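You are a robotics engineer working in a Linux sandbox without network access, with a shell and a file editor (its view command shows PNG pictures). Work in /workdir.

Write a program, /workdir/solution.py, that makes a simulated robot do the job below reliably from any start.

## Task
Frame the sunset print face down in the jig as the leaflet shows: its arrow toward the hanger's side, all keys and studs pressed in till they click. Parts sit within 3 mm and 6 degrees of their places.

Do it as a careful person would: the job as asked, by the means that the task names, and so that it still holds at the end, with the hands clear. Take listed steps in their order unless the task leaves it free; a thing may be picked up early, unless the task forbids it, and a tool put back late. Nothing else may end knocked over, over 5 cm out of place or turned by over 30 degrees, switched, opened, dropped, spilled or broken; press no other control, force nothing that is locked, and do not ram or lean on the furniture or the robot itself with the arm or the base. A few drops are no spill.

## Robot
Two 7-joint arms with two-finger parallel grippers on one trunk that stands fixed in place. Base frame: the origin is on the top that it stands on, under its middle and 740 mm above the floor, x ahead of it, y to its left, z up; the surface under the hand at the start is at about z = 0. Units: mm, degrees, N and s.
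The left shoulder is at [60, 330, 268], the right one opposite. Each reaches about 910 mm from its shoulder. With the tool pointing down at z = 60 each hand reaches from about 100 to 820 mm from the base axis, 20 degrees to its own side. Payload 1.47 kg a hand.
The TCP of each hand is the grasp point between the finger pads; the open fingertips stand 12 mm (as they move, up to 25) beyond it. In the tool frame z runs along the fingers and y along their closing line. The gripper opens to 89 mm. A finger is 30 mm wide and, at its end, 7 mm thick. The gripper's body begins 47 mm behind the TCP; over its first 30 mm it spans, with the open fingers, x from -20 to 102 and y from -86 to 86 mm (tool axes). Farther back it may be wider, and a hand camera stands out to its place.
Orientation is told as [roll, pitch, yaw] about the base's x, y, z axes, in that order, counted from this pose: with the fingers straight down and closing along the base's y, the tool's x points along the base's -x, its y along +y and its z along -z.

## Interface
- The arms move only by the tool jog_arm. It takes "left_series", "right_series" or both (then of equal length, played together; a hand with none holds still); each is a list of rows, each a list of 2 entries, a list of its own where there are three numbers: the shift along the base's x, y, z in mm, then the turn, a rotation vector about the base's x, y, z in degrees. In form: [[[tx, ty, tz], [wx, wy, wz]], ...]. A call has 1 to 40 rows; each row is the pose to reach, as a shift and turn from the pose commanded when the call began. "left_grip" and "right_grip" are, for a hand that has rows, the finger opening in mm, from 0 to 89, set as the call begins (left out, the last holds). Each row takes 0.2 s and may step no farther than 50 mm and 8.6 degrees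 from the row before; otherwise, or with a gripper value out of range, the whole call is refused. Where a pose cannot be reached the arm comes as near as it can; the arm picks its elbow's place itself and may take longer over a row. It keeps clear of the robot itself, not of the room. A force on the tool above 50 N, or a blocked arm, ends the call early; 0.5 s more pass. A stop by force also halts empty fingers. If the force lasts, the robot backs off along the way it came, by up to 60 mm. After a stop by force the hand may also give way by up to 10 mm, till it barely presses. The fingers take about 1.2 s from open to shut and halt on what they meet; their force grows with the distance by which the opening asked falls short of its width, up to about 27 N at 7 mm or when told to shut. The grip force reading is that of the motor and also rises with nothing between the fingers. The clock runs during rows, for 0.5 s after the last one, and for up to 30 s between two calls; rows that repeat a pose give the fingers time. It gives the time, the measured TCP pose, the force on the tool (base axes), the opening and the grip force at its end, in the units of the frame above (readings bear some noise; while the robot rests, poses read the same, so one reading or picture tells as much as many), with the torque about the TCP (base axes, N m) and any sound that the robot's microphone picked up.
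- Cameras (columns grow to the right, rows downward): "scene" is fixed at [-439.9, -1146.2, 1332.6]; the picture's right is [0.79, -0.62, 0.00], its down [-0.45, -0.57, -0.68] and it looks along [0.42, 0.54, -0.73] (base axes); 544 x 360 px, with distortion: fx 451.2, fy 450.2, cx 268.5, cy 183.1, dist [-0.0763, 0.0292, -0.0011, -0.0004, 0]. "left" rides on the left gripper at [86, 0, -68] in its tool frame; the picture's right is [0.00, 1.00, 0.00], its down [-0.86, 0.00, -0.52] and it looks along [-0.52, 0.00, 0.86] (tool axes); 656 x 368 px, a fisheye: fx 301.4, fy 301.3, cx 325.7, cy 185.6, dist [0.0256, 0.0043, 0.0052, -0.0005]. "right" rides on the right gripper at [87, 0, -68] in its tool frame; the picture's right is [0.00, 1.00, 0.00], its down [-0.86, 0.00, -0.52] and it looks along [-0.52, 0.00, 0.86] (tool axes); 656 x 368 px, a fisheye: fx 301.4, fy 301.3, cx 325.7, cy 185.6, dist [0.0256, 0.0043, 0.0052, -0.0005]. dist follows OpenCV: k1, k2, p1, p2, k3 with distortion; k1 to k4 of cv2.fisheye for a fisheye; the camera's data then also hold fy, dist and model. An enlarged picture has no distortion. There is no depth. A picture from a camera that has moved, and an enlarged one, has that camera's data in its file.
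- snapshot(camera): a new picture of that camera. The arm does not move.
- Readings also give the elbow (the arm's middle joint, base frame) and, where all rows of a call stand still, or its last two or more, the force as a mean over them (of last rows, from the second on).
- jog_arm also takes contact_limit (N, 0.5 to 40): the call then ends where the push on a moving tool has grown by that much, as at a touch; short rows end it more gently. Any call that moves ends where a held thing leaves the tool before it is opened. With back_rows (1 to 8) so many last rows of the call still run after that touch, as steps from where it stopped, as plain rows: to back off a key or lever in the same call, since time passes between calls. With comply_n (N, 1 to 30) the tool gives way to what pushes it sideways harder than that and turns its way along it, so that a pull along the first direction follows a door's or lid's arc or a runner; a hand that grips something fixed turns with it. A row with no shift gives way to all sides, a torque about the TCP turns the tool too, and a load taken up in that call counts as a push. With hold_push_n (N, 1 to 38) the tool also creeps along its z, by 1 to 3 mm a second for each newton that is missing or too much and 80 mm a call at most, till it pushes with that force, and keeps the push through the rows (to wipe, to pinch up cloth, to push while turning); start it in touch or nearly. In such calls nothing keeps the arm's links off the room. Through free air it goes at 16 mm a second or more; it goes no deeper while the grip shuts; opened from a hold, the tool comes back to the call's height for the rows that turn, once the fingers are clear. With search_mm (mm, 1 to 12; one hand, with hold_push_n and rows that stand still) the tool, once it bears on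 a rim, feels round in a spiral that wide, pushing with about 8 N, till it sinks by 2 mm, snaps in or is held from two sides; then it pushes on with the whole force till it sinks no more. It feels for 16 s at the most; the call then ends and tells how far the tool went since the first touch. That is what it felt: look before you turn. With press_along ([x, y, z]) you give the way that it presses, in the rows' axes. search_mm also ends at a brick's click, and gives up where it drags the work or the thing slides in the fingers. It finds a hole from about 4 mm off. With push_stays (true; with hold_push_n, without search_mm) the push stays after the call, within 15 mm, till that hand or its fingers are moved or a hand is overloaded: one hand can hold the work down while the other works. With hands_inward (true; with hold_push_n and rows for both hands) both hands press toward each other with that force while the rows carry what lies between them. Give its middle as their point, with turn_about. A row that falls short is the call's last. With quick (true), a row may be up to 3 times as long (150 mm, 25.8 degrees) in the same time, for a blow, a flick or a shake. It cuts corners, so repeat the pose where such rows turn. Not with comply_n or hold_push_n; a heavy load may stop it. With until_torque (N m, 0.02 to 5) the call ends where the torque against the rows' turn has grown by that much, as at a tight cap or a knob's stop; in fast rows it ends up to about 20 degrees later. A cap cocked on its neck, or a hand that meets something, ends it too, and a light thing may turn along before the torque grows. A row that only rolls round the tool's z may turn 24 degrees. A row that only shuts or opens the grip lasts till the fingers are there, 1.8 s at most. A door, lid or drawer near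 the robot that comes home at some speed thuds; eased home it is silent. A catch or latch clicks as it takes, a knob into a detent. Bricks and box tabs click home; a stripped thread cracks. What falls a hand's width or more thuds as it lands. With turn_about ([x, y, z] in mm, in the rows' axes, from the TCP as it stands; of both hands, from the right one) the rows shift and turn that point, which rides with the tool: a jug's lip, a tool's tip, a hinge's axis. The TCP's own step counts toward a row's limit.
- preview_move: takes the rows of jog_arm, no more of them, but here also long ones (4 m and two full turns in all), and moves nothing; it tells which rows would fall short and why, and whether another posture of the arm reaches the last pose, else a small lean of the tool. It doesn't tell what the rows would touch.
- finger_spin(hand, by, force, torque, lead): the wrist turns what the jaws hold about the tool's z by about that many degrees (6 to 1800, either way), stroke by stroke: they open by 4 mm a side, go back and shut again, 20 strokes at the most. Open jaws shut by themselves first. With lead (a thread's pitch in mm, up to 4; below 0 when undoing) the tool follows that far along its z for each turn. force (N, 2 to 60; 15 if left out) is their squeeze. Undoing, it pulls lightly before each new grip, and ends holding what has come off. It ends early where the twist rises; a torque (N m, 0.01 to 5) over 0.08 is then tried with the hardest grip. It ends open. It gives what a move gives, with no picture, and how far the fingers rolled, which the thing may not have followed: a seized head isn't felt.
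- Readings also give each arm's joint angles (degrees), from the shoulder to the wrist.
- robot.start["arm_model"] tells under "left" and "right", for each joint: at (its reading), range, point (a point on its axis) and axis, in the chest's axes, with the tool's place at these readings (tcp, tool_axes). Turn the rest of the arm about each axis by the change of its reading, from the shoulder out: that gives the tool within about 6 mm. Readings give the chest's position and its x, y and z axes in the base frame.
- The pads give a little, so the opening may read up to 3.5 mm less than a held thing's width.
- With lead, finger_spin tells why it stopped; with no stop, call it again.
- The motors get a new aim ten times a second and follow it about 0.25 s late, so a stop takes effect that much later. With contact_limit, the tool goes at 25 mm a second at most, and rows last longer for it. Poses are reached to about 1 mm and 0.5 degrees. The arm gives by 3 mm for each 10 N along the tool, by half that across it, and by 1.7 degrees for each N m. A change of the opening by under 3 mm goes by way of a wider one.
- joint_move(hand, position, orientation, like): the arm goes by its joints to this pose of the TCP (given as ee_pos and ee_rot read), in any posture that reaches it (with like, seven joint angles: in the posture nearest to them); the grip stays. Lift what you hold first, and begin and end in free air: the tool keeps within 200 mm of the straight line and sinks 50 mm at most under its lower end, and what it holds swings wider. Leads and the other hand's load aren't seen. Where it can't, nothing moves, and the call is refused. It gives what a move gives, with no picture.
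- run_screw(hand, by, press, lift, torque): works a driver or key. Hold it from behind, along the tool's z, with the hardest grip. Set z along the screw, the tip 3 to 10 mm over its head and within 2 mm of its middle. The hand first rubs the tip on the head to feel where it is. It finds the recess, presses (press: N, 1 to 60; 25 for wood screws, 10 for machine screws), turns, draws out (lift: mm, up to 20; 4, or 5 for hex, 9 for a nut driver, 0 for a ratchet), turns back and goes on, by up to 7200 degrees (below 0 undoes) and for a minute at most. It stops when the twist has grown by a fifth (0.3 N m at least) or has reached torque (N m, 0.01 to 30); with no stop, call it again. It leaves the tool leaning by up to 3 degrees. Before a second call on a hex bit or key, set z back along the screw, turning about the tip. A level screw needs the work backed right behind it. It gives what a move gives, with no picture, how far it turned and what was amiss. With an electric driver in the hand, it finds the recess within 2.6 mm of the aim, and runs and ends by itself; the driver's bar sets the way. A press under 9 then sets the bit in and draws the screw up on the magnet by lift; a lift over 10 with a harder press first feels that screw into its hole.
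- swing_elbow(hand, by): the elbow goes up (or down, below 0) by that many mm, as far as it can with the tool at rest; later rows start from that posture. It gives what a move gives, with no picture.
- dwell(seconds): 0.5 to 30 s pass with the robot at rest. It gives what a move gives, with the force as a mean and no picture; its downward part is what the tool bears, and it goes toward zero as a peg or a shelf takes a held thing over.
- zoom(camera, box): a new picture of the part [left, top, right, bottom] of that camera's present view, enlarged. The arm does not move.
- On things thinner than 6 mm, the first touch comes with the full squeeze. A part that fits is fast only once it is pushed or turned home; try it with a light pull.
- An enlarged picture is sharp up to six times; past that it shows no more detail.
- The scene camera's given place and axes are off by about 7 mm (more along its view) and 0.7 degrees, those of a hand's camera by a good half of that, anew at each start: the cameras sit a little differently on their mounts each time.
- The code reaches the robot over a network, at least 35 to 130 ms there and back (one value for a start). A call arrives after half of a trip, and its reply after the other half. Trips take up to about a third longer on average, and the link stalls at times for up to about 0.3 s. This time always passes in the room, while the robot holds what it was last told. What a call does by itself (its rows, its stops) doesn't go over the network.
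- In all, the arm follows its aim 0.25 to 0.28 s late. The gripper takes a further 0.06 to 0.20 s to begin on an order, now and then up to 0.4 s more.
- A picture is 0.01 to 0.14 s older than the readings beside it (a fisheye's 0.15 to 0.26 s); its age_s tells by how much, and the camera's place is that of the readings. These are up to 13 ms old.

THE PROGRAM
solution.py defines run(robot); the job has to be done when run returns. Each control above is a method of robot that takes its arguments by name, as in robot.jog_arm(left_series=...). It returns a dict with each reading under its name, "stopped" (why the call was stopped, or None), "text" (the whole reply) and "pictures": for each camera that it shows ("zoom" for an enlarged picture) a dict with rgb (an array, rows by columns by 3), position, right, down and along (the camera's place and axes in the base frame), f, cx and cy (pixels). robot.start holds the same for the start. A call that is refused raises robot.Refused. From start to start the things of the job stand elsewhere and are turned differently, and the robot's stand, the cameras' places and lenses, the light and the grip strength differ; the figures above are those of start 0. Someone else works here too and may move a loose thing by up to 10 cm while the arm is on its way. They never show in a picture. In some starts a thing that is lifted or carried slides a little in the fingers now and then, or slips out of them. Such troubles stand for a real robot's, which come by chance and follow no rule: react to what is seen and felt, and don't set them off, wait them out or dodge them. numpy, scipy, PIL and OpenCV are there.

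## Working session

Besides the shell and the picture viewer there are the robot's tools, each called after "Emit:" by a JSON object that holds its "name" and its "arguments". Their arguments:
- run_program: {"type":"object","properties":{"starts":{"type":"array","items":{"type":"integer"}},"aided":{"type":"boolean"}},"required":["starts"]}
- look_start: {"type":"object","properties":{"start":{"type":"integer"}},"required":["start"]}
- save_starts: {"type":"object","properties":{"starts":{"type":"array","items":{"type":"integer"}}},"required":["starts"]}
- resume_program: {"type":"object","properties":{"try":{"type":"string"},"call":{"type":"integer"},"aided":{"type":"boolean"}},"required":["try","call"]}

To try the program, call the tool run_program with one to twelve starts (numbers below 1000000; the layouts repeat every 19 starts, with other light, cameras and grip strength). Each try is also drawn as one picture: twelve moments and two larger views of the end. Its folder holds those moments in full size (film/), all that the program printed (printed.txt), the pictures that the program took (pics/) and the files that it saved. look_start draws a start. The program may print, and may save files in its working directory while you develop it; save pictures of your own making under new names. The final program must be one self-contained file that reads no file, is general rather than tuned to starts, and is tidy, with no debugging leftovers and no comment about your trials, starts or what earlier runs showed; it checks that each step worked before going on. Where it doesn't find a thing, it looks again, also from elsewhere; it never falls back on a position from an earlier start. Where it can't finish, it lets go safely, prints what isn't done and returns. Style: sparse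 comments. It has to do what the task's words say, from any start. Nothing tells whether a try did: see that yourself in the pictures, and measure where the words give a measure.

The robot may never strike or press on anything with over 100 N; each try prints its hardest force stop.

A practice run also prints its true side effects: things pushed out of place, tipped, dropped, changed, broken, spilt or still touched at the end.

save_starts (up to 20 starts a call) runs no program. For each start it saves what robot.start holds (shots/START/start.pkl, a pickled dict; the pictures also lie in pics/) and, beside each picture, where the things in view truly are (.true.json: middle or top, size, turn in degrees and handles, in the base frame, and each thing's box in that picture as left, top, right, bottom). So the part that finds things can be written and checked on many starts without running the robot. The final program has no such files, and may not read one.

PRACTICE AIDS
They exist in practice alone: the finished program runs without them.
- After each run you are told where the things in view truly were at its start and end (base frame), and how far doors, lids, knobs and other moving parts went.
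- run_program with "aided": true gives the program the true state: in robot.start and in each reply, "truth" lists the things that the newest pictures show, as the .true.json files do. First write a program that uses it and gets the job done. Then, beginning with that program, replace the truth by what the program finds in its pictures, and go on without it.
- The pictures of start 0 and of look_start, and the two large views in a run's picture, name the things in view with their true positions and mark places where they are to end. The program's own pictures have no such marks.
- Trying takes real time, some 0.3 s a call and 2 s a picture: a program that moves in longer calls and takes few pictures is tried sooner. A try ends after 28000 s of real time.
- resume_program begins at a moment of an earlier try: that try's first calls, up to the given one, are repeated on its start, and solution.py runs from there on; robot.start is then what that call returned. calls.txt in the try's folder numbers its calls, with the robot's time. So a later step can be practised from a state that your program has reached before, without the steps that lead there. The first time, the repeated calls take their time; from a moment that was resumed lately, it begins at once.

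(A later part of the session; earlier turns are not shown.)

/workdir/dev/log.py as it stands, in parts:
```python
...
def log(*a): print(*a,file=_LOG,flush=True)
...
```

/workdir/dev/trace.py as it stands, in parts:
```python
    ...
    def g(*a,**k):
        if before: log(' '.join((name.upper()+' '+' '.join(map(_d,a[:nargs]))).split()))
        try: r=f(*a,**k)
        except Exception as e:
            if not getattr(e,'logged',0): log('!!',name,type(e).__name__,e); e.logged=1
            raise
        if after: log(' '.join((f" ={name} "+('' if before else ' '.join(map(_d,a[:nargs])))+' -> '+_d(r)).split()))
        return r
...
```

View /workdir/runs/015_start16/film.png

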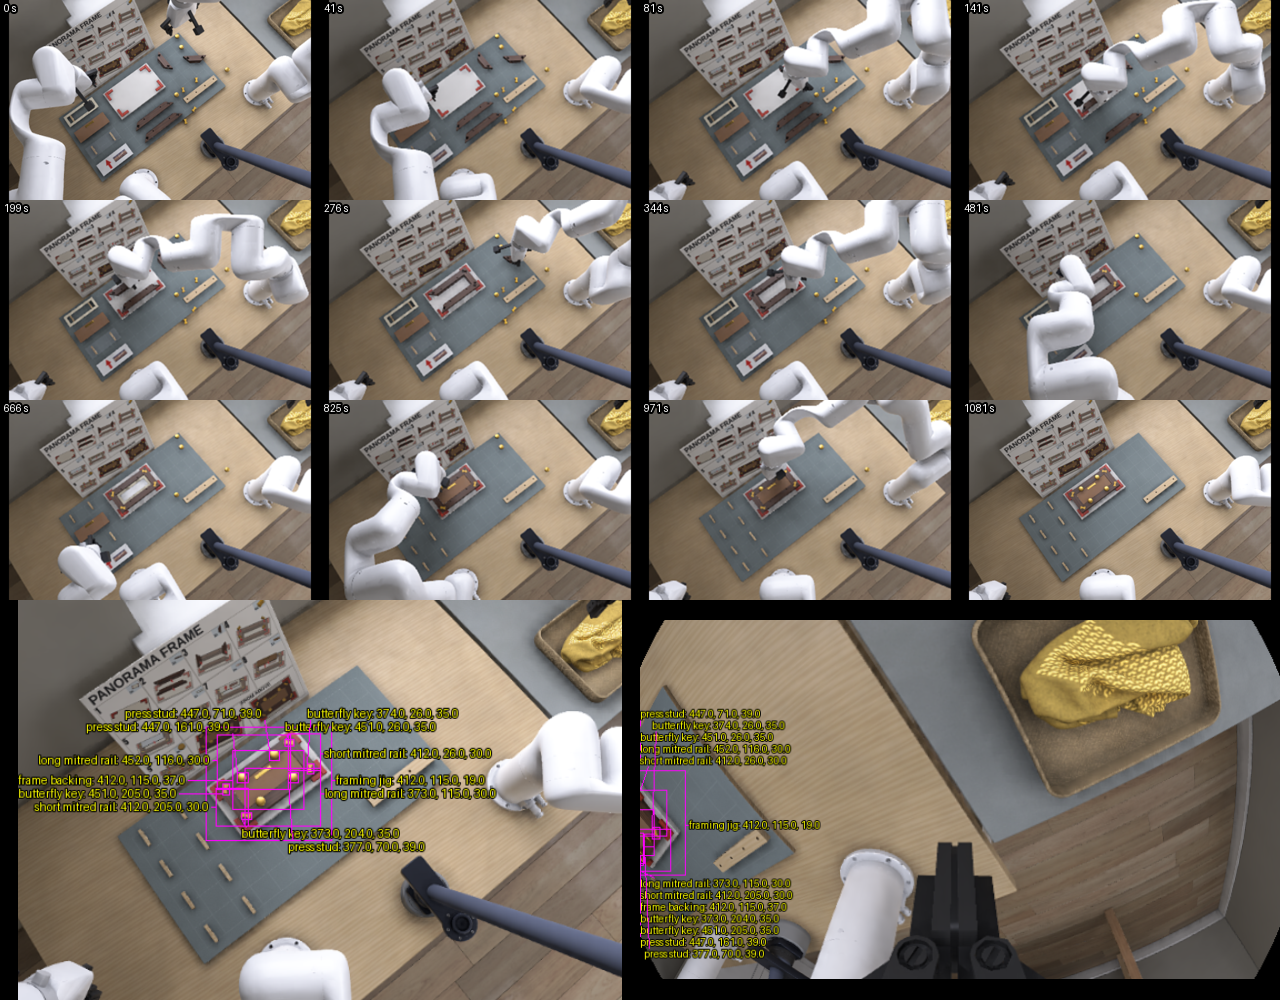

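```bash
cd /workdir && for s in 16 3 10 15; do ls -l --time-style=full-iso runs/015_start$s/log.txt runs/015_start$s/film.png| awk '{print $7,$9}'; tail -n1 runs/015_start$s/log.txt; done; grep -n -A32 'PICK <stud \[ 174. -232. 23. -2.1 0. 0. \] s1 f0' runs/015_start3/log.txt | cut -c1-260; nproc; ls runs/015_start3
```

```text
00:00:00.000000000 runs/015_start16/film.png
15:27:11.659495454 runs/015_start16/log.txt
END 1081.4 cpu 145
00:00:00.000000000 runs/015_start3/film.png
18:00:54.900121187 runs/015_start3/log.txt
END 4453.6 cpu 3501
00:00:00.000000000 runs/015_start10/film.png
15:33:44.151477828 runs/015_start10/log.txt
END 1368.9 cpu 209
00:00:00.000000000 runs/015_start15/film.png
15:31:29.471483876 runs/015_start15/log.txt
END 1293.1 cpu 110
850:PICK <stud [ 174. -232. 23. -2.1 0. 0. ] s1 f0>
851-   #670 t1027 r n30 d[-147.  -739.9  161. ]  -> [230.6,-580.1,278.5] [0.1,0.3,150.2] F[-1.1,0.5,-0.2] M[-0.02,0.0,-0.01] o0.1 g20.9 
852-   #671 preview left hand would fall short: row 11, 12, 13 (row 11: the arm would meet the other arm; short by 38.0 mm and 1.0 degrees; no clear posture reaches the last pose from here; it does with the tool turned b
853-   #672 preview left hand would fall short: row 10, 11, 12 (row 10: the arm would meet the other arm; short by 56.0 mm and 1.0 degrees; no clear posture reaches the last pose from here; it does with the tool turned b
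854-   #673 preview left hand would fall short: row 9, 10, 11 (row 9: the arm would meet the other arm; short by 58.0 mm and 3.0 degrees; no clear posture reaches the last pose from here; it does with the tool turned by 
855-   #674 preview left hand would fall short: row 8, 9, 10 (row 8: the arm would meet the other arm; short by 42.0 mm and 4.0 degrees; no clear posture reaches the last pose from here; it does with the tool turned by [
856-   #675 preview left hand would fall short: row 13, 14, 15 (row 13: the arm would meet the other arm; short by 39.0 mm and 5.0 degrees; no clear posture reaches the last pose from here; it does with the tool turned b
857-   #676 preview left hand would fall short: row 8, 9, 10 (row 8: the arm would meet the other arm; short by 36.0 mm and 5.0 degrees; no clear posture reaches the last pose from here; it does with the tool turned by [
858-   #677 preview left hand would fall short: row 11, 12 (row 11: the arm would meet the other arm; short by 8.0 mm and 0.0 degrees; another posture of the arm reaches the last pose)
859-   #678 preview left hand would fall short: row 14, 15, 16 (row 14: the arm would meet the other arm; short by 44.0 mm and 7.0 degrees; no clear posture reaches the last pose from here; it does with the tool turned b
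860-   #679 preview left hand would fall short: row 10, 11, 12 (row 10: the arm would meet the other arm; short by 40.0 mm and 1.0 degrees; no clear posture reaches the last pose from here; it does with the tool turned b
861-   #680 preview left hand would fall short: row 9, 10, 11 (row 9: the arm would meet the other arm; short by 58.0 mm and 3.0 degrees; no clear posture reaches the last pose from here; it does with the tool turned by 
862-   #681 preview left hand would fall short: row 8, 9, 10 (row 8: the arm would meet the other arm; short by 36.0 mm and 6.0 degrees; no clear posture reaches the last pose from here; it does with the tool turned by [
863-   #682 preview left hand would fall short: row 8, 9, 10 (row 8: the arm would meet the other arm; short by 70.0 mm and 6.0 degrees; no clear posture reaches the last pose from here; it does with the tool turned by [
864-   #683 preview left hand would fall short: row 11, 12, 13 (row 11: the arm would meet the other arm; short by 38.0 mm and 1.0 degrees; no clear posture reaches the last pose from here; it does with the tool turned b
865-   #684 preview left hand would fall short: row 10, 11, 12 (row 10: the arm would meet the other arm; short by 56.0 mm and 1.0 degrees; no clear posture reaches the last pose from here; it does with the tool turned b
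866-   #685 preview left hand would fall short: row 9, 10, 11 (row 9: the arm would meet the other arm; short by 58.0 mm and 3.0 degrees; no clear posture reaches the last pose from here; it does with the tool turned by 
867-   #686 preview left hand would fall short: row 8, 9, 10 (row 8: the arm would meet the other arm; short by 42.0 mm and 4.0 degrees; no clear posture reaches the last pose from here; it does with the tool turned by [
868-   #687 preview left hand would fall short: row 13, 14, 15 (row 13: the arm would meet the other arm; short by 39.0 mm and 5.0 degrees; no clear posture reaches the last pose from here; it does with the tool turned b
869-   #688 preview left hand would fall short: row 8, 9, 10 (row 8: the arm would meet the other arm; short by 36.0 mm and 5.0 degrees; no clear posture reaches the last pose from here; it does with the tool turned by [
870-   #689 preview left hand would fall short: row 11, 12 (row 11: the arm would meet the other arm; short by 8.0 mm and 0.0 degrees; another posture of the arm reaches the last pose)
871-   #690 preview left hand would fall short: row 14, 15, 16 (row 14: the arm would meet the other arm; short by 44.0 mm and 7.0 degrees; no clear posture reaches the last pose from here; it does with the tool turned b
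872-   #691 preview left hand would fall short: row 10, 11, 12 (row 10: the arm would meet the other arm; short by 40.0 mm and 1.0 degrees; no clear posture reaches the last pose from here; it does with the tool turned b
873-   #692 preview left hand would fall short: row 9, 10, 11 (row 9: the arm would meet the other arm; short by 58.0 mm and 3.0 degrees; no clear posture reaches the last pose from here; it does with the tool turned by 
874-   #693 preview left hand would fall short: row 8, 9, 10 (row 8: the arm would meet the other arm; short by 36.0 mm and 6.0 degrees; no clear posture reaches the last pose from here; it does with the tool turned by [
875-   #694 preview left hand would fall short: row 8, 9, 10 (row 8: the arm would meet the other arm; short by 70.0 mm and 6.0 degrees; no clear posture reaches the last pose from here; it does with the tool turned by [
876-   #695 preview left hand would fall short: row 11, 12, 13 (row 11: the arm would meet the other arm; short by 38.0 mm and 1.0 degrees; no clear posture reaches the last pose from here; it does with the tool turned b
877-   #696 preview left hand would fall short: row 10, 11, 12 (row 10: the arm would meet the other arm; short by 56.0 mm and 1.0 degrees; no clear posture reaches the last pose from here; it does with the tool turned b
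878-   #697 preview left hand would fall short: row 9, 10, 11 (row 9: the arm would meet the other arm; short by 58.0 mm and 3.0 degrees; no clear posture reaches the last pose from here; it does with the tool turned by 
879-   #698 preview left hand would fall short: row 8, 9, 10 (row 8: the arm would meet the other arm; short by 42.0 mm and 4.0 degrees; no clear posture reaches the last pose from here; it does with the tool turned by [
880-   #699 preview left hand would fall short: row 13, 14, 15 (row 13: the arm would meet the other arm; short by 39.0 mm and 5.0 degrees; no clear posture reaches the last pose from here; it does with the tool turned b
881-   #700 preview left hand would fall short: row 8, 9, 10 (row 8: the arm would meet the other arm; short by 36.0 mm and 5.0 degrees; no clear posture reaches the last pose from here; it does with the tool turned by [
882-   #701 preview left hand would fall short: row 11, 12 (row 11: the arm would meet the other arm; short by 8.0 mm and 0.0 degrees; another posture of the arm reaches the last pose)
2
calls.txt
film
film.png
log.txt
pics
printed.txt
solution.py
views.pk
```

```bash
cd /workdir && for s in 16 10; do echo == $s; grep -B5 -A0 'a finger met' runs/015_start$s/log.txt | cut -c1-250; done
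```

```text
== 16
   #417 t645 r n8 d[-0.4 24.1 -5.1]  -> [214.5,355.3,81.5] [-0.1,8.8,-89.6] F[0.0,1.0,0.3] M[0.01,0.01,-0.02] o72.0 g0.0 
   #418 zoom v50 
=recheck <print [214.6 365.1 19.9 -89.8 -0. 0. ] s1 f1> [v50] -> [0.93 [214.92 364.35 19.87 -89.89 0.01 0.03]]
   #419 t646 r n3 d[  0.3  -0.7 -25. ]  -> [213.7,354.9,63.0] [-0.1,8.8,-89.6] F[0.3,-0.6,0.4] M[0.01,-0.02,-0.01] o72.0 g0.1 right hand out of reach,approached as far as the arm can: row 3 (row 3: the arm would meet the robot's body; short by 8.0 mm
   #420 t649 r n10 d[  1.2   6.1 -27.4] {'contact_limit': 4} -> [214.9,359.6,43.1] [0.1,8.9,-90.0] F[0.3,0.2,-1.2] M[0.01,-0.03,-0.02] o72.0 g0.2 right hand out of reach,approached as far as the arm can: row 9 (row 9: the arm would meet the robot's b
!! pick Trouble a finger met something
== 10
   #537 t771 r n6 d[ 0. -0.  0.]  -> [214.1,308.6,78.5] [0.1,8.9,-89.9] F[-0.2,-0.5,0.0] M[-0.02,0.01,0.04] o72.4 g0.0 
   #538 zoom v60 
=recheck <print [215. 314.9 19.9 -89.8 -0. 0. ] s1 f1> [v60] -> [0.84 [214.72 314.23 19.87 -90.02 0.01 0.03]]
   #539 t772 r n3 d[ -0.2  -0.7 -25. ]  -> [214.0,309.7,53.7] [0.1,8.9,-89.8] F[0.5,-0.1,0.2] M[-0.01,0.04,-0.03] o72.4 g0.0 
   #540 t774 r n7 d[  0.  -0. -20.] {'contact_limit': 4} -> [214.1,310.4,42.6] [0.1,8.9,-89.9] F[-0.1,-0.3,-0.1] M[0.02,0.01,0.02] o72.4 g0.0 right hand out of reach,approached as far as the arm can: row 5 (row 5: the arm would meet the robot's body;
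!! pick Trouble a finger met something
--
   #702 t1040 l n18 d[-168.4 -318.8  -36.9] {'left_grip': 37.6} -> [208.3,-298.0,82.4] [-0.3,0.2,91.8] F[-0.2,-0.6,0.7] M[-0.01,0.02,0.01] o38.0 g0.0 
   #703 zoom v74 
=recheck <stud [ 208.6 -298.3 14. 1.7 0. 0. ] s1 f1> [v74] -> [0.93 [ 207.81 -298.62 14. 1.72 0. 0. ]]
   #704 t1042 l n3 d[ -0.8  -0.3 -25. ]  -> [206.8,-298.2,56.7] [-0.3,0.1,91.8] F[0.1,0.3,0.0] M[0.03,0.0,0.02] o38.0 g0.1 
   #705 t1043 l n7 d[ -0.  -0. -20.] {'contact_limit': 4} -> [207.1,-298.8,44.8] [-0.3,0.1,91.8] F[-0.1,0.4,0.2] M[-0.02,-0.02,0.04] o38.0 g0.2 left hand out of reach,approached as far as the arm can: row 6 (row 6: the arm would meet the robot's body
!! pick Trouble a finger met something
--
   #824 t1272 l n21 d[-319.1 -334.4  -38.5] {'left_grip': 37.6} -> [127.5,-223.8,79.8] [0.2,-0.1,121.3] F[-0.2,-0.6,-1.0] M[0.0,-0.04,0.02] o37.9 g0.0 
   #825 zoom v85 
=recheck <stud [ 127.2 -226.6 14. 1.6 -0. 0. ] s1 f3> [v85] -> [0.90 [ 126.77 -227.28 14. 1.6 -0. -0. ]]
   #826 t1273 l n3 d[ -0.5  -0.7 -25. ]  -> [127.7,-225.1,55.4] [0.2,-0.1,121.3] F[0.1,-0.1,-1.1] M[0.01,0.01,0.02] o37.9 g0.0 
   #827 t1275 l n7 d[  0.   0. -20.] {'contact_limit': 4} -> [127.6,-224.8,48.7] [0.1,-0.1,121.3] F[0.1,0.1,-0.1] M[0.0,0.0,0.02] o37.9 g0.0 left hand out of reach,approached as far as the arm can: row 4 (row 4: the arm would meet the robot's body; s
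!! pick Trouble a finger met something
```

View /workdir/runs/015_start3/film.png

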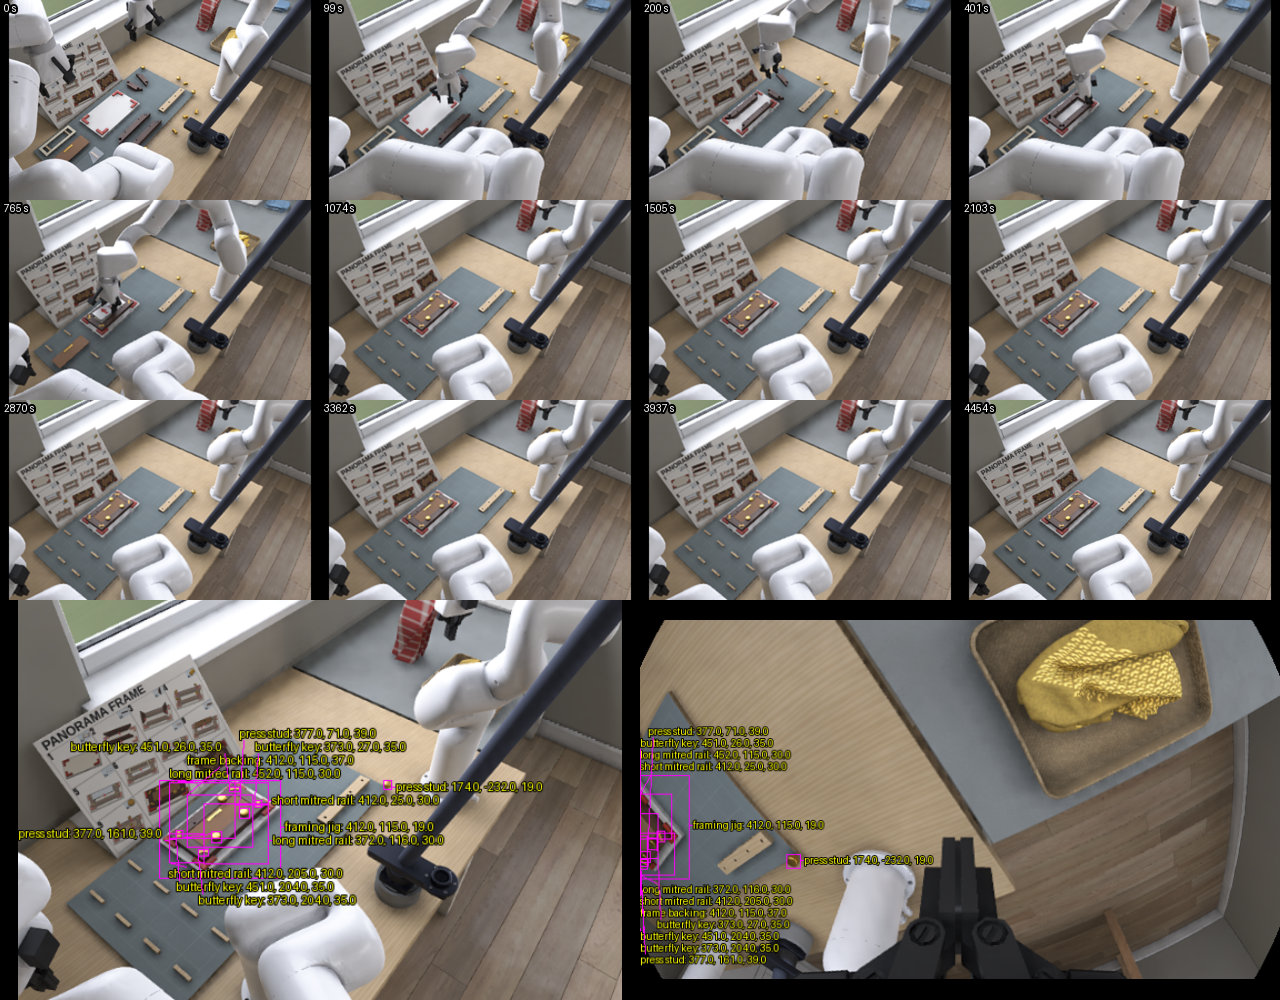

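```bash
cd /workdir && cat /tmp/t2.py; sed -n 1,6p runs/015_start3/calls.txt | cut -c1-300; grep -c . runs/015_start10/calls.txt; for s in 16 10 15 3; do echo == $s; grep -A1 -B7 -E 'does not go in|not seated|held up|not as it was' runs/015_start$s/log.txt | grep -v preview | cut -c1-200; done
```

```text
exec(open('dev/off.py').read())
import time
SH={s.name:s for s in SLOTS}
def fake(side):
    h=Hand.__new__(Hand); h.side=side; h.sign=1 if side=='left' else -1; h.shoulder=np.array([60.,330*h.sign,0]); h.aim=pose((400,0,100),180)@DOWN; h.wrist=0; return h
hands=[fake('right'),fake('left')]
for s in map(int,sys.argv[1:]):
    M,J,L=pickle.load(open(f'/tmp/bench{s}.pk','rb'))
    b=Bench.__new__(Bench); b.mat=M; b.jig=J if J[1,0]<0 else J@pose(yaw=180); b.fitted=[]; b.loose=[Thing(SH[n],T,u) for n,T,u in L]
    print(s); t00=time.time()
    for sh in SLOTS:
        for th in sorted(b.lying(sh),key=lambda t:(tilt(t.T)>1,norm(t.place-J[:3,3]))):
            t=time.time(); r=Relief(b.things(th)); g=slot_goals(sh,b.open_slots(sh)[:1 if sh in(KEY,STUD) else 2],b.jig)
            pl=[p for p in plans(th,hands,r,lambda grip:g) if p.cost<10]; d='slot'
            if not pl: sp=b.free_spots(th); pl=plans(th,hands,r,lambda grip:mat_goals(sh,grip,sp[:1],r)); d='MAT'
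            if not pl: print('  NONE',sh.name,P(th.T))
            else:
                p=pl[0]; A,B=th.T@p.grip,p.goal.T@p.grip
                ro=route(p.hand,A,raised(B,22),r,laden(sh,inv(p.grip),p.width))
                if p.cost>4.5 or len(ro)>3 or s==3: print(f'  {sh.name:10}',P(th.T).round(0),d,len(pl),f'c{p.cost:.1f}',p.hand.side[0],'w',p.width,'m',p.margin,'tip',apply(p.grip,(0,0,finger_reach(p.width))).round(1),'pick',np.r_[p.hand.twist(A),tool_angles(A)[1:]].round(),'place',np.r_[p.hand.twist(B),tool_angles(B)[1:2]].round(),'up',release_height(p.goal,p.grip,p.width,r).round(1),len(ro),round(ro[0][2,3]),f'{time.time()-t:.1f}s')
                if p.hand is not hands[0]: hands.reverse()
            b.loose.remove(th); b.fitted.append((sh,p.goal.slot if pl and d=='slot' else b.open_slots(sh)[0]))
    print('  total',round(time.time()-t00))
1 4.4 s jog_arm
2 5.7 s jog_arm
3 10.1 s jog_arm
4 11.5 s jog_arm
5 14.5 s jog_arm
6 17.7 s jog_arm
888
== 16
== 10
   #102 t164 r n1 d[ 0.4  0.1 -0.3]  -> [370.9,67.4,63.3] [-0.2,-0.2,-90.1] F[0.0,-0.6,-0.6] M[0.03,0.01,0.03] o26.0 g27.9 
   #103 t165 r n1 d[ 0.2 -0.2  0.1]  -> [370.8,67.1,64.3] [-0.2,-0.2,-90.1] F[0.8,0.4,-0.1] M[-0.01,0.02,0.0] o26.0 g27.9 
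   #104 t166 r n1 d[ 0.2 -0.1 -0.3]  -> [370.8,67.2,64.3] [-0.2,-0.2,-90.1] F[0.8,-0.5,0.0] M[0.04,-0.05,-0.02] o26.0 g27.8 
   #105 t167 r n1 d[ 0.2 -0.1 -0.3]  -> [371.5,66.3,64.3] [-0.2,-0.2,-90.1] F[0.6,0.2,-0.4] M[0.01,-0.02,0.01] o26.0 g27.2 
   #106 t167 r n1 d[-0.   0.2 -0.3]  -> [372.0,67.0,63.2] [-0.2,-0.2,-90.1] F[0.3,0.4,-1.5] M[-0.03,0.0,-0.03] o26.0 g28.1 
   #107 t168 r n1 d[-0.2 -0.   0.1]  -> [371.6,66.9,63.5] [-0.2,-0.2,-90.1] F[0.2,0.0,-0.8] M[0.03,0.01,0.03] o26.0 g27.5 
   #108 t170 r n9 d[ 0.   0.  -8.7] {'contact_limit': 3} -> [371.4,66.6,60.5] [-0.1,-0.1,-90.2] F[1.0,-0.4,0.0] M[0.04,0.01,-0.02] o26.0 g28.1 stopped in row 5 (right hand): touch
!! insert Trouble the long rail does not go in
RECOVER
--
   #211 t304 r n1 d[0.1 0.3 0.2]  -> [412.2,-25.2,62.1] [0.4,0.2,-179.9] F[-0.7,-5.5,1.4] M[-0.14,-0.05,-0.02] o26.0 g27.9 
   #212 t305 r n1 d[0.  0.3 0.3]  -> [412.1,-25.2,62.2] [0.3,0.3,-179.9] F[1.2,-3.7,-0.7] M[-0.11,-0.04,-0.04] o26.0 g27.8 
   #213 t306 r n1 d[0.  0.3 0.3]  -> [412.1,-25.1,62.5] [0.4,0.2,-179.9] F[1.2,-4.6,-2.2] M[-0.16,0.0,-0.01] o26.0 g27.5 
   #214 t307 r n1 d[0.  0.3 0.2]  -> [412.2,-24.9,62.5] [0.4,0.2,-179.9] F[1.0,-4.2,-0.7] M[-0.14,-0.06,0.01] o26.0 g28.3 
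   #215 t308 r n1 d[0.  0.2 0.2]  -> [412.2,-24.9,62.5] [0.4,0.2,-179.9] F[1.1,-4.8,-0.4] M[-0.13,-0.04,-0.07] o26.0 g28.0 
   #216 t308 r n1 d[0.  0.2 0.2]  -> [412.2,-24.8,62.5] [0.4,0.2,-179.9] F[1.4,-4.8,-0.2] M[-0.14,-0.05,0.0] o26.0 g28.1 
   #217 t310 r n9 d[ 0.   0.  -8.7] {'contact_limit': 3} -> [412.2,-24.9,62.2] [0.5,0.2,-179.9] F[1.8,-1.4,-0.7] M[-0.03,-0.07,0.0] o26.0 g27.8 stopped in row 3 (right hand): touch
!! insert Trouble the short rail does not go in
RECOVER
== 15
   #120 t226 l n25 d[0. 0. 0.] {'hold_push_n': 5} -> [454.8,113.7,66.6] [-0.2,0.6,89.6] F[1.5,-0.3,2.6] M[-0.07,-0.05,0.04] o0.0 g20.6 
   #121 t227 l n6 d[ 0.  0. 12.]  -> [452.8,115.0,76.6] [0.1,0.3,89.5] F[0.4,-0.3,0.2] M[0.01,-0.02,0.01] o0.0 g20.6 
   #122 t230 l n18 d[  0.9   0.2 -17.4] {'contact_limit': 2} -> [453.6,114.6,66.7] [0.1,0.4,89.5] F[-0.8,0.7,0.4] M[0.01,-0.01,-0.03] o0.0 g21.0 stopped in row 11 (left hand): touch
   #123 t236 l n25 d[0. 0. 0.] {'hold_push_n': 5} -> [454.6,114.0,66.7] [-0.2,0.5,90.0] F[0.8,-0.6,4.4] M[-0.1,-0.04,0.04] o0.0 g21.3 
   #124 t238 l n6 d[ 0.  0. 12.]  -> [454.0,114.4,76.7] [0.1,0.2,89.9] F[-0.9,-0.3,1.2] M[-0.01,0.04,0.03] o0.0 g20.9 
   #125 t240 l n18 d[ -0.3   0.8 -17.5] {'contact_limit': 2} -> [453.3,115.0,66.9] [0.1,0.3,89.9] F[0.8,-0.3,0.5] M[-0.02,0.01,-0.07] o0.0 g20.8 stopped in row 12 (left hand): touch
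   #126 t242 l n6 d[ 0.  0. 45.]  -> [452.2,115.3,113.7] [0.1,0.2,89.9] F[0.6,-0.1,0.0] M[-0.02,0.02,0.02] o0.0 g21.3 
!! secure Trouble the long rail is not seated
RECOVER
--
   #213 t356 l n1 d[-0.1  0.2 -0.2]  -> [412.6,24.9,64.2] [0.4,0.5,179.9] F[-0.5,-3.0,-0.7] M[-0.12,-0.01,0.03] o26.0 g28.5 
   #214 t356 l n1 d[-0.1  0.2 -0.2]  -> [412.5,24.9,64.0] [0.4,0.4,180.0] F[-0.8,-2.4,0.6] M[-0.09,0.02,0.06] o26.0 g27.7 
   #215 t357 l n1 d[-0.   0.2 -0.2]  -> [412.5,24.9,63.9] [0.4,0.4,180.0] F[-0.7,-2.8,0.2] M[-0.11,0.03,0.09] o26.0 g27.8 
   #216 t358 l n1 d[-0.   0.2 -0.1]  -> [412.5,25.0,63.9] [0.4,0.4,-180.0] F[-0.3,-2.3,0.2] M[-0.13,0.07,0.09] o26.0 g27.6 
   #217 t359 l n1 d[-0.   0.2 -0.1]  -> [412.6,25.0,63.9] [0.4,0.4,180.0] F[-0.1,-2.1,0.7] M[-0.06,0.03,0.04] o26.0 g28.0 
   #218 t360 l n1 d[-0.1  0.2 -0.1]  -> [412.5,25.1,64.0] [0.5,0.5,-180.0] F[0.7,-4.4,0.1] M[-0.12,0.03,0.05] o26.0 g28.0 
   #219 t361 l n9 d[ 0.   0.  -8.7] {'contact_limit': 3} -> [412.5,24.9,62.7] [0.4,0.5,180.0] F[-0.7,-3.7,-2.1] M[-0.07,-0.02,0.09] o26.0 g27.6 stopped in row 5 (left hand): touch
!! insert Trouble the short rail does not go in
RECOVER
--
   #771 t1200 r n1 d[ 0.2 -0.   0.2]  -> [446.8,154.8,78.4] [0.4,17.8,-90.0] F[0.0,0.4,0.1] M[0.0,-0.01,0.02] o21.0 g27.9 
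   #772 t1203 r n10 d[ 0.2 -0.  -9.6] {'contact_limit': 5} -> [447.8,155.4,73.8] [0.3,17.8,-90.0] F[-1.1,-0.5,-0.5] M[0.01,0.01,-0.03] o21.0 g27.8 stopped in row 8 (right hand): touch
   #773 t1204 r n1 d[0. 0. 0.] {'right_grip': 30.6} -> [449.3,155.6,73.9] [-0.1,18.1,-90.1] F[-0.1,-0.3,-0.1] M[0.03,-0.01,-0.01] o30.0 g0.1 
   #774 t1204 r n1 d[0. 0. 0.]  -> [449.3,155.5,73.9] [0.0,18.1,-90.1] F[0.1,0.0,0.5] M[-0.01,-0.03,-0.01] o30.0 g0.0 
   #775 t1206 r n6 d[ 0.  0. 25.]  -> [448.6,155.4,98.4] [0.0,18.1,-90.0] F[0.2,-0.2,-0.4] M[-0.01,0.02,0.01] o30.0 g0.0 
SECURE <stud [447.6 161. 42.7 -89.9 0. 0. ] s1 f0>
   #776 t1209 r n14 d[ -0.4   5.5 -11.4] {'right_grip': 0.0} -> [448.1,158.0,93.5] [0.1,10.5,-102.7] F[-0.3,-0.3,0.3] M[-0.01,0.02,0.03] o0.0 g21.3 right hand out of reach,approached as far as the arm
!! secure Trouble the right hand was held up on its way
RECOVER
== 3
PICK <short rail [442.4 -76.7 18. -0.1 -0. -0. ] s1 f0>
=choose_plan -> Plan(c0.1 right w26 m8.0 tip[ 0. 0. -1.] Goal([412.1 22.9 30. 0.1 -0. 0. ] slot) put[ 412. 23. 54. -180. 0. -0.])
   #114 t198 r n21 d[ -11.4 -191.4  -20.9] {'right_grip': 42.0} -> [441.1,-76.3,85.9] [0.0,0.1,179.8] F[-0.7,-0.4,-0.3] M[-0.04,0.01,0.0] o41.5 g0.2 
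   #115 zoom v24 
=recheck <short rail [442.4 -76.7 18. -0.1 -0. -0. ] s1 f1> [v24] -> [0.00 [442.14 -75.49 18.04 0.03 -0.02 -0.02]]
!! pick Trouble the short rail is not as it was
RECOVER
--
   #204 t309 r n1 d[-0.2 -0.1 -0. ]  -> [412.4,205.3,64.0] [-0.3,-0.2,-179.9] F[-1.2,2.7,-0.8] M[0.11,0.02,-0.05] o25.9 g28.0 
   #205 t310 r n1 d[-0.2 -0.1 -0. ]  -> [412.3,205.2,64.1] [-0.3,-0.1,-180.0] F[0.0,2.7,-1.8] M[0.1,0.01,-0.08] o25.9 g27.9 
   #206 t310 r n1 d[-0.2 -0.1 -0.1]  -> [412.3,205.2,64.1] [-0.3,-0.1,-180.0] F[-0.3,2.7,-0.6] M[0.13,-0.01,-0.02] o25.9 g28.4 
   #207 t311 r n1 d[-0.2 -0.1 -0.1]  -> [412.2,205.2,64.1] [-0.3,-0.1,-180.0] F[-0.4,2.5,0.1] M[0.1,0.01,-0.01] o25.9 g28.2 
   #208 t312 r n1 d[-0.2 -0.1 -0.1]  -> [412.2,205.2,64.1] [-0.3,-0.1,-180.0] F[-0.5,3.3,-0.4] M[0.14,0.01,-0.02] o25.9 g28.2 
   #209 t313 r n1 d[-0.2 -0.1 -0.1]  -> [412.2,205.2,64.1] [-0.3,-0.1,-180.0] F[0.5,3.1,0.4] M[0.11,0.0,-0.05] o25.9 g28.3 
   #210 t314 r n9 d[ 0.   0.  -8.7] {'contact_limit': 3} -> [412.2,205.4,63.1] [-0.2,-0.1,179.9] F[1.8,3.2,-0.3] M[0.08,-0.05,-0.05] o25.9 g27.7 stopped in row 5 (right hand): touch
!! insert Trouble the short rail does not go in
RECOVER
```

```bash
cd /workdir && cat > dev/sh.py <<'E'
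import sys,re
# compact log view: run, from-pattern index, to
run,a,b=sys.argv[1],int(sys.argv[2]),int(sys.argv[3])
on=False; skip=0
for l in open(f'/workdir/runs/{run}/log.txt'):
    m=re.match(r'   #(\d+)',l)
    if m:
        n=int(m[1]); on=a<=n<=b
    if not on: continue
    l=l.rstrip()
    if m and (' n1 d' in l and '{' not in l): skip+=1; last=l; continue
    if skip: print(f'  ({skip} settle) ->',re.sub(r' M\[.*','',last.split('->')[1])); skip=0
    if 'every row' in l or (m and ' zoom ' in l): continue
    l=re.sub(r' M\[[^]]*\]','',l); l=re.sub(r' g[\d.]+','',l); l=re.sub(r'stopped in row \d+ \(\w+ hand\): ','',l)
    l=l.replace("'contact_limit': ",'L').replace('hand out of reach,approached as far as the arm can','OOR')
    print(' '.join(l.split())[:int(sys.argv[4]) if len(sys.argv)>4 else 210])
E
python3 dev/sh.py 015_start10 34 135
```

```text
#35 t81 r n21 d[0. 0. 2.3] -> [367.5,-27.4,68.2] [0.3,0.1,-77.9] F[0.4,-0.4,0.2] o88.9
#36 t84 r n11 d[ 0. -0. -2.3] -> [367.6,-27.7,65.7] [-0.1,-0.1,-47.4] F[0.0,-0.3,-0.3] o88.9
=calibrate -> [[ 85.33 1.48 -68.75 89.65 -0.11 -31.11] [411.98 65.05 20.98 -90.04 0.03 0.01] 0.95]
=review [v0 v1 v2 v3 v4 v5 v6 v7] -> [<backing [391. 315.1 21. -90. -0. 0. ] s1 f0> <print [215. 314.9 19.9 -89.8 -0. 0. ] s1 f0> <mount [479. 315.3 20. -90. -0. 0. ] s1 f0> <pane [302.7 315.3 18.9 -90. -0. 0. 
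PICK <long rail [266.8 66.1 17.9 -98.4 0. 0. ] s1 f0>
=choose_plan -> Plan(c0.1 right w26 m8.0 tip[ 0. 0. -1.] Goal([370.2 65.1 30. -90. 0. 0. ] slot) put[370. 65. 54. -90. 0. 0.])
#40 t104 r n16 d[-100.4 93.1 21.2] {'right_grip': 42.0} -> [266.2,66.0,85.8] [0.1,-0.1,-98.6] F[-0.2,0.2,-0.4] o41.7
=recheck <long rail [266.8 66.1 17.9 -98.4 0. 0. ] s1 f1> [v16] -> [0.78 [266.27 65.92 17.91 -98.62 0.01 0.02]]
#42 t106 r n3 d[ -0.6 -0.2 -25. ] -> [267.0,63.7,62.7] [0.1,-0.1,-98.6] F[-0.8,-1.0,0.9] o41.7
#43 t108 r n7 d[ 0. -0. -20.] {L4} -> [265.4,65.5,41.8] [0.1,-0.1,-98.6] F[0.1,1.0,0.1] o41.7
  (5 settle) ->  [265.9,65.9,42.3] [0.1,-0.1,-98.6] F[0.3,-0.3,0.0]
#49 t113 r n1 d[0. 0. 0.] {'right_grip': 0.0} -> [266.0,65.9,42.4] [0.1,-0.1,-98.6] F[0.2,0.2,0.5] o26.0
#50 t114 r n2 d[0. 0. 0.] -> [266.0,65.9,42.4] [0.1,-0.1,-98.6] F[-0.8,-0.7,0.5] o26.0
=recheck <long rail [266.3 65.9 17.9 -98.6 0. 0. ] s1 f1> [v17] -> [0.78 [266.25 65.97 17.88 -98.56 0.02 0.01]]
=in_fingers v17 -> [[ 0.09 0.19 25.05 179.96 -0.22 179.8 ] 0.89]
#52 t116 r n6 d[ 0. 0. 20.] -> [266.2,65.5,64.0] [0.1,-0.1,-98.6] F[-0.4,-0.1,0.5] o26.0
#54 t120 r n13 d[103.7 -1. 18.4] -> [369.5,66.9,81.6] [0.2,0.1,-90.1] F[0.1,-0.5,0.3] o26.0
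INSERT Goal([370.2 65.1 30. -90. 0. 0. ] slot)
=in_fingers v18 -> [[ 0.05 0.16 25.13 179.93 -0.27 179.41] 0.94]
=fit jig [v18] [-0.13 -0.12 -0.01 0. 0.01 -0.05] 1.00
#56 t121 r n2 d[ 1.4 -0.1 -0. ] -> [370.3,66.1,81.5] [0.2,0.1,-90.1] F[-0.7,-0.6,-0.3] o26.0
#57 t123 r n6 d[ 0. 0. -17.] {L3} -> [372.1,64.6,63.1] [0.2,0.1,-90.1] F[-0.1,0.5,0.7] o26.0
  (10 settle) ->  [371.4,65.4,63.4] [0.2,0.1,-90.1] F[-0.2,0.5,-0.9]
#68 t133 r n9 d[ 0. 0. -8.7] {L3} -> [370.5,65.4,59.0] [0.2,0.1,-90.0] F[0.7,-0.4,-0.5] o26.0 touch
  (12 settle) ->  [370.2,64.0,63.5] [0.2,0.1,-90.1] F[-0.4,-0.1,0.5]
#81 t145 r n9 d[ 0.4 -0. -8.7] {L3} -> [370.9,64.0,59.0] [0.1,0.2,-90.2] F[-0.1,2.4,-1.7] o26.0 touch
  (5 settle) ->  [371.3,65.5,63.2] [-0.2,-0.2,-90.1] F[0.6,0.2,-1.0]
#87 t151 r n9 d[ 0. 0. -8.7] {L3} -> [372.2,65.4,58.8] [-0.2,-0.2,-90.1] F[0.4,-1.0,-0.7] o26.0 touch
#88 t152 r n2 d[-0. -3. 4.7] -> [371.9,61.2,63.3] [-0.2,-0.1,-90.1] F[-0.9,-0.7,-0.3] o26.0
  (11 settle) ->  [371.3,63.2,63.9] [-0.2,-0.2,-90.1] F[-0.4,-0.1,-1.1]
#100 t162 r n9 d[ 0. 0. -8.7] {L3} -> [371.3,63.6,60.0] [-0.2,-0.3,-90.1] F[0.2,1.2,0.7] o26.0 touch
#101 t163 r n2 d[0. 4. 3.5] -> [370.3,66.6,64.3] [-0.2,-0.2,-90.1] F[-0.4,0.2,-0.6] o26.0
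  (6 settle) ->  [371.6,66.9,63.5] [-0.2,-0.2,-90.1] F[0.2,0.0,-0.8]
#108 t170 r n9 d[ 0. 0. -8.7] {L3} -> [371.4,66.6,60.5] [-0.1,-0.1,-90.2] F[1.0,-0.4,0.0] o26.0 touch
!! insert Trouble the long rail does not go in
RECOVER
#109 t172 r n6 d[ 0. 0. 35.] -> [372.0,66.2,94.6] [-0.1,-0.1,-90.1] F[0.5,0.0,-1.0] o26.0
LOOK_ROUND [371.4 66.6 35.5]
#111 t175 r n14 d[ -7.9 20.7 120. ] -> [364.2,88.7,215.2] [0.0,0.0,-73.1] F[-0.3,-0.3,-1.1] o26.0
#114 t181 r n23 d[ 30.3 -20.7 0. ] -> [393.8,67.4,214.3] [-0.2,-0.1,177.0] F[-0.2,-0.9,-0.9] o26.0
=fit jig [v19 v20] [ 0.29 0.29 -0.01 0.02 -0. 0.04] 0.99
=recheck <key [ 195.4 -100.6 15.4 148.2 -0. -0. ] s1 f0> [v20] -> [0.87 [ 195.46 -100.06 15.41 148.08 -0. 0. ]]
=review [v19 v20] -> []
#117 t187 r n21 d[ -23.9 -1.9 -135. ] -> [368.6,63.7,80.0] [0.0,-0.2,-90.2] F[-0.1,0.5,-0.7] o26.0
INSERT Goal([370.1 65. 30. -90.1 0. 0. ] slot)
=in_fingers v21 -> [[ 0.02 0.17 25.16 -180. -0.29 179.42] 0.93]
=fit jig [v21] [ 0.12 -0.11 0. -0. -0. 0.07] 1.00
#119 t188 r n2 d[ 1.6 -0.2 -0. ] -> [370.5,63.6,79.7] [-0.1,-0.2,-90.2] F[0.0,-0.3,-0.6] o26.0
#120 t190 r n6 d[ 0. 0. -17.] {L3} -> [371.0,65.1,63.2] [0.0,-0.2,-90.2] F[0.0,0.8,-0.5] o26.0
  (8 settle) ->  [371.2,65.1,63.4] [0.0,-0.1,-90.2] F[-0.1,1.2,-1.0]
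#129 t199 r n9 d[ 0. 0. -8.7] {L3} -> [371.3,65.2,54.4] [0.0,-0.1,-90.2] F[-0.1,-0.6,-0.1] o26.0
#130 t200 r n2 d[-1.5 0. 0. ] {L3} -> [371.2,65.2,54.3] [0.1,-0.1,-90.2] F[0.6,1.7,1.2] o26.0
#131 t201 r n1 d[0. 0. 0.] {'right_grip': 35.0} -> [370.1,65.9,53.4] [0.1,-0.1,-90.2] F[0.6,0.6,0.0] o35.1
  (1 settle) ->  [370.2,65.9,53.5] [0.1,-0.1,-90.2] F[0.3,0.1,-0.8]
#133 t204 r n6 d[ 0. 0. 25.] -> [370.3,66.0,79.1] [0.1,-0.1,-90.2] F[0.2,0.2,0.5] o35.1
SECURE <long rail [370.2 64.8 30. -90. 0. 0. ] s1 f0>
#134 t207 r n10 d[ 0.2 0.1 -2.6] {'right_grip': 0.0} -> [372.1,65.6,77.1] [0.1,-0.1,-90.2] F[0.3,0.4,-0.6] o0.1
```

```bash
cd /workdir && python3 dev/sh.py 015_start10 160 245 150 | grep -v '^=in_f'
```

```text
#160 t242 r n2 d[-1.4 0.6 2.1] -> [452.1,66.0,83.0] [-0.1,-0.1,90.1] F[-0.1,0.8,-1.5] o25.8
#161 t243 r n6 d[ 0. 0. -17.] {L3} -> [453.0,65.2,65.4] [-0.1,-0.1,90.1] F[-0.5,-0.1,-1.2] o25.8
  (8 settle) ->  [452.5,65.9,65.6] [-0.1,-0.1,90.1] F[0.4,-0.3,-0.5]
#170 t252 r n9 d[ 0. 0. -8.7] {L3} -> [452.1,66.2,56.4] [-0.1,-0.1,90.1] F[0.2,0.1,-2.1] o25.8
#171 t253 r n2 d[ 1.5 -0. 0. ] {L3} -> [454.2,66.2,57.3] [-0.1,0.0,90.0] F[0.2,-1.2,-0.3] o25.8
#172 t254 r n1 d[0. 0. 0.] {'right_grip': 35.0} -> [454.2,66.8,57.6] [-0.1,0.0,90.0] F[0.5,-0.5,-0.5] o35.1
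  (1 settle) ->  [454.2,66.7,57.5] [-0.1,0.0,90.0] F[-0.2,-0.1,0.2]
#174 t257 r n6 d[ 0. 0. 25.] -> [453.9,66.4,82.2] [-0.1,0.0,90.0] F[-0.3,0.8,0.1] o35.1
SECURE <long rail [453.9 65.4 30. 90. -0. -0. ] s1 f0>
#175 t260 r n10 d[-0.1 -0.3 -4.5] {'right_grip': 0.0} -> [453.9,65.3,77.0] [-0.1,0.0,90.0] F[-0.1,0.4,-0.3] o0.0
  (1 settle) ->  [453.9,65.3,77.0] [-0.1,0.0,90.0] F[-0.2,-0.2,-0.2]
#177 t265 r n19 d[ 0. 0. -18.] {L2} -> [453.2,66.4,63.2] [-0.1,0.0,90.0] F[0.2,0.5,-0.2] o0.0 touch
#178 t267 r n6 d[ 0. 0. 45.] -> [452.2,66.2,109.4] [-0.1,0.0,90.0] F[0.9,-0.6,0.2] o0.0
=recheck <long rail [453.9 65.4 30. 90. -0. -0. ] s1 f0> [v26] -> [0.99 [453.89 65.71 29.97 89.92 -0.03 -0.01]]
PICK <short rail [ 442.4 -126.5 18. 0.1 -0. -0. ] s1 f0>
=choose_plan -> Plan(c0.1 right w26 m8.0 tip[ 0. 0. -1.] Goal([412.1 -26.4 29.9 -0. -0. 0. ] slot) put[412. -26. 54. 180. 0. -0.])
#182 t273 r n21 d[ -11.5 -191.8 -21. ] {'right_grip': 42.0} -> [441.8,-125.4,86.8] [0.0,0.3,179.9] F[0.2,0.3,-0.1] o41.6
=recheck <short rail [ 442.4 -126.5 18. 0.1 -0. -0. ] s1 f1> [v27] -> [0.95 [ 441.83 -127.02 18.03 0.04 -0.04 -0.01]]
#184 t275 r n3 d[ -0.6 -0.6 -25. ] -> [441.6,-125.9,61.1] [0.0,0.3,179.9] F[-0.1,0.9,0.5] o41.6
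#185 t277 r n7 d[ 0. -0. -20.] {L4} -> [442.2,-126.2,41.8] [0.0,0.3,179.9] F[0.5,-0.3,0.2] o41.6
  (6 settle) ->  [442.4,-127.2,42.0] [0.0,0.3,179.9] F[-0.3,-0.9,0.2]
#192 t283 r n1 d[0. 0. 0.] {'right_grip': 0.0} -> [442.1,-127.5,42.2] [0.1,0.3,179.9] F[-0.6,0.0,-0.2] o26.0
#193 t284 r n2 d[0. 0. 0.] -> [442.2,-127.4,42.1] [0.0,0.3,179.9] F[0.0,-0.3,0.7] o26.0
=recheck <short rail [ 441.8 -127. 18. 0. -0. -0. ] s1 f1> [v28] -> [0.80 [ 441.91 -127.88 18.02 0.42 -0.04 -0.01]]
#195 t286 r n6 d[ 0. 0. 20.] -> [442.7,-128.3,63.5] [0.0,0.3,179.9] F[0.6,0.2,-0.7] o26.0
#197 t290 r n13 d[-29.5 101. 17.8] -> [413.0,-26.9,81.2] [0.0,0.3,-179.8] F[1.2,0.6,0.6] o26.0
INSERT Goal([412.1 -26.4 29.9 -0. -0. 0. ] slot)
=fit jig [v29] [-0.17 -0.34 -0. 0. 0. 0.03] 0.95
#199 t291 r n2 d[-0.1 -3.3 -0. ] -> [413.0,-30.2,80.2] [0.0,0.3,-179.8] F[-0.1,-0.7,-0.6] o26.0
#200 t293 r n6 d[ 0. 0. -17.] {L3} -> [412.6,-29.8,63.8] [0.0,0.3,-179.8] F[0.1,-0.4,-0.5] o26.0
#201 t294 r n3 d[-0. 3. 0.] {L5} -> [412.5,-27.1,63.6] [0.0,0.3,-179.8] F[0.2,-0.3,0.8] o26.0
  (3 settle) ->  [411.9,-26.5,63.2] [0.0,0.3,-179.8] F[0.6,0.6,0.3]
#205 t299 r n9 d[ 0. 0. -8.7] {L3} -> [412.4,-26.1,59.5] [0.0,0.3,-179.8] F[0.1,-1.2,-1.0] o26.0 touch
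  (1 settle) ->  [412.2,-25.5,62.3] [0.1,0.4,-179.8] F[0.7,-1.4,-1.2]
#207 t301 r n9 d[ 0. 0. -8.7] {L3} -> [412.3,-25.7,59.3] [0.0,0.3,-179.9] F[0.6,0.2,1.6] o26.0 touch
  (9 settle) ->  [412.2,-24.8,62.5] [0.4,0.2,-179.9] F[1.4,-4.8,-0.2]
#217 t310 r n9 d[ 0. 0. -8.7] {L3} -> [412.2,-24.9,62.2] [0.5,0.2,-179.9] F[1.8,-1.4,-0.7] o26.0 touch
!! insert Trouble the short rail does not go in
RECOVER
#218 t312 r n6 d[ 0. 0. 35.] -> [411.2,-24.7,96.7] [0.5,0.1,-179.9] F[-0.7,0.8,0.3] o26.0
LOOK_ROUND [412.3 -25.1 37.2]
#220 t315 r n14 d[ 22.1 -4.8 118.3] -> [433.3,-29.4,214.6] [0.5,0.1,166.2] F[-0.4,-0.4,-0.2] o26.0
#223 t321 r n23 d[-25.8 26.1 0. ] -> [407.2,-3.1,216.7] [0.5,-0.1,-84.1] F[0.1,0.2,-0.8] o26.0
=fit jig [v30 v31] [-0.17 0.39 -0.01 -0.01 0. -0.07] 0.96
=recheck <print [215. 314.9 19.9 -89.8 -0. 0. ] s1 f0> [v30] -> [1.00 [215.22 314.67 19.87 -89.84 -0.01 0.03]]
=recheck <stud [ 208.6 -298.3 14. 1.7 0. 0. ] s1 f0> [v31] -> [0.53 [ 207.24 -298.44 14. 1.72 -0. 0. ]]
=recheck <key [ 195.4 -100.6 15.4 148.2 -0. -0. ] s1 f0> [v30] -> [0.84 [ 195.67 -100.72 15.41 148.95 -0. 0. ]]
=review [v30 v31] -> []
#226 t327 r n21 d[ 3.7 -23.3 -135.5] -> [411.9,-25.8,80.4] [0.5,0.2,-179.9] F[0.6,0.2,-0.2] o26.0
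INSERT Goal([411.9 -26.7 29.9 0. -0. 0. ] slot)
=fit jig [v32] [-0.11 0.33 0. 0. -0. -0.05] 0.95
#228 t328 r n2 d[-0.2 -2.7 -0. ] -> [411.7,-29.4,81.6] [0.5,0.2,-179.9] F[-0.5,0.1,0.0] o26.0
#229 t330 r n6 d[ 0. 0. -17.] {L3} -> [412.5,-29.2,62.6] [0.5,0.1,-179.9] F[0.5,0.0,0.5] o26.0
#230 t331 r n3 d[0. 3. 0.] {L5} -> [411.2,-26.2,62.8] [0.5,0.2,-179.9] F[0.3,0.5,0.1] o26.0
  (5 settle) ->  [412.2,-25.8,63.3] [-0.2,0.2,-179.9] F[-0.5,-0.7,-0.6]
#236 t338 r n9 d[ 0. 0. -8.7] {L3} -> [411.7,-25.9,54.5] [-0.2,0.2,179.7] F[0.1,-0.8,0.4] o26.0
#237 t338 r n1 d[0. 0. 0.] {L3} -> [411.8,-25.8,54.5] [-0.2,0.2,179.7] F[0.0,-0.8,-0.7] o26.0
#238 t340 r n1 d[0. 0. 0.] {'right_grip': 35.0} -> [411.8,-25.8,54.5] [-0.2,0.2,179.7] F[0.5,0.4,-0.5] o34.9
  (1 settle) ->  [411.9,-25.8,54.5] [-0.2,0.2,179.7] F[0.4,0.2,-0.5]
#240 t342 r n6 d[ 0. 0. 25.] -> [412.0,-27.2,79.6] [-0.2,0.3,179.7] F[0.5,0.2,0.0] o34.9
SECURE <short rail [411.7 -26.4 29.9 -0. -0. 0. ] s1 f0>
#241 t346 r n10 d[-0.3 -0.4 -2.2] {'right_grip': 0.0} -> [412.5,-28.0,77.5] [-0.2,0.2,179.7] F[0.2,-0.5,0.3] o0.2
  (2 settle) ->  [411.3,-26.4,77.3] [-0.2,0.2,179.7] F[0.4,-0.3,-0.9]
#244 t351 r n19 d[ 0. 0. -18.] {L2} -> [411.2,-26.3,63.2] [-0.2,0.2,179.7] F[0.0,-0.4,0.1] o0.2 touch
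#245 t353 r n6 d[ 0. 0. 45.] -> [410.8,-24.8,109.7] [-0.2,0.3,179.7] F[0.3,0.4,-0.5] o0.2
```

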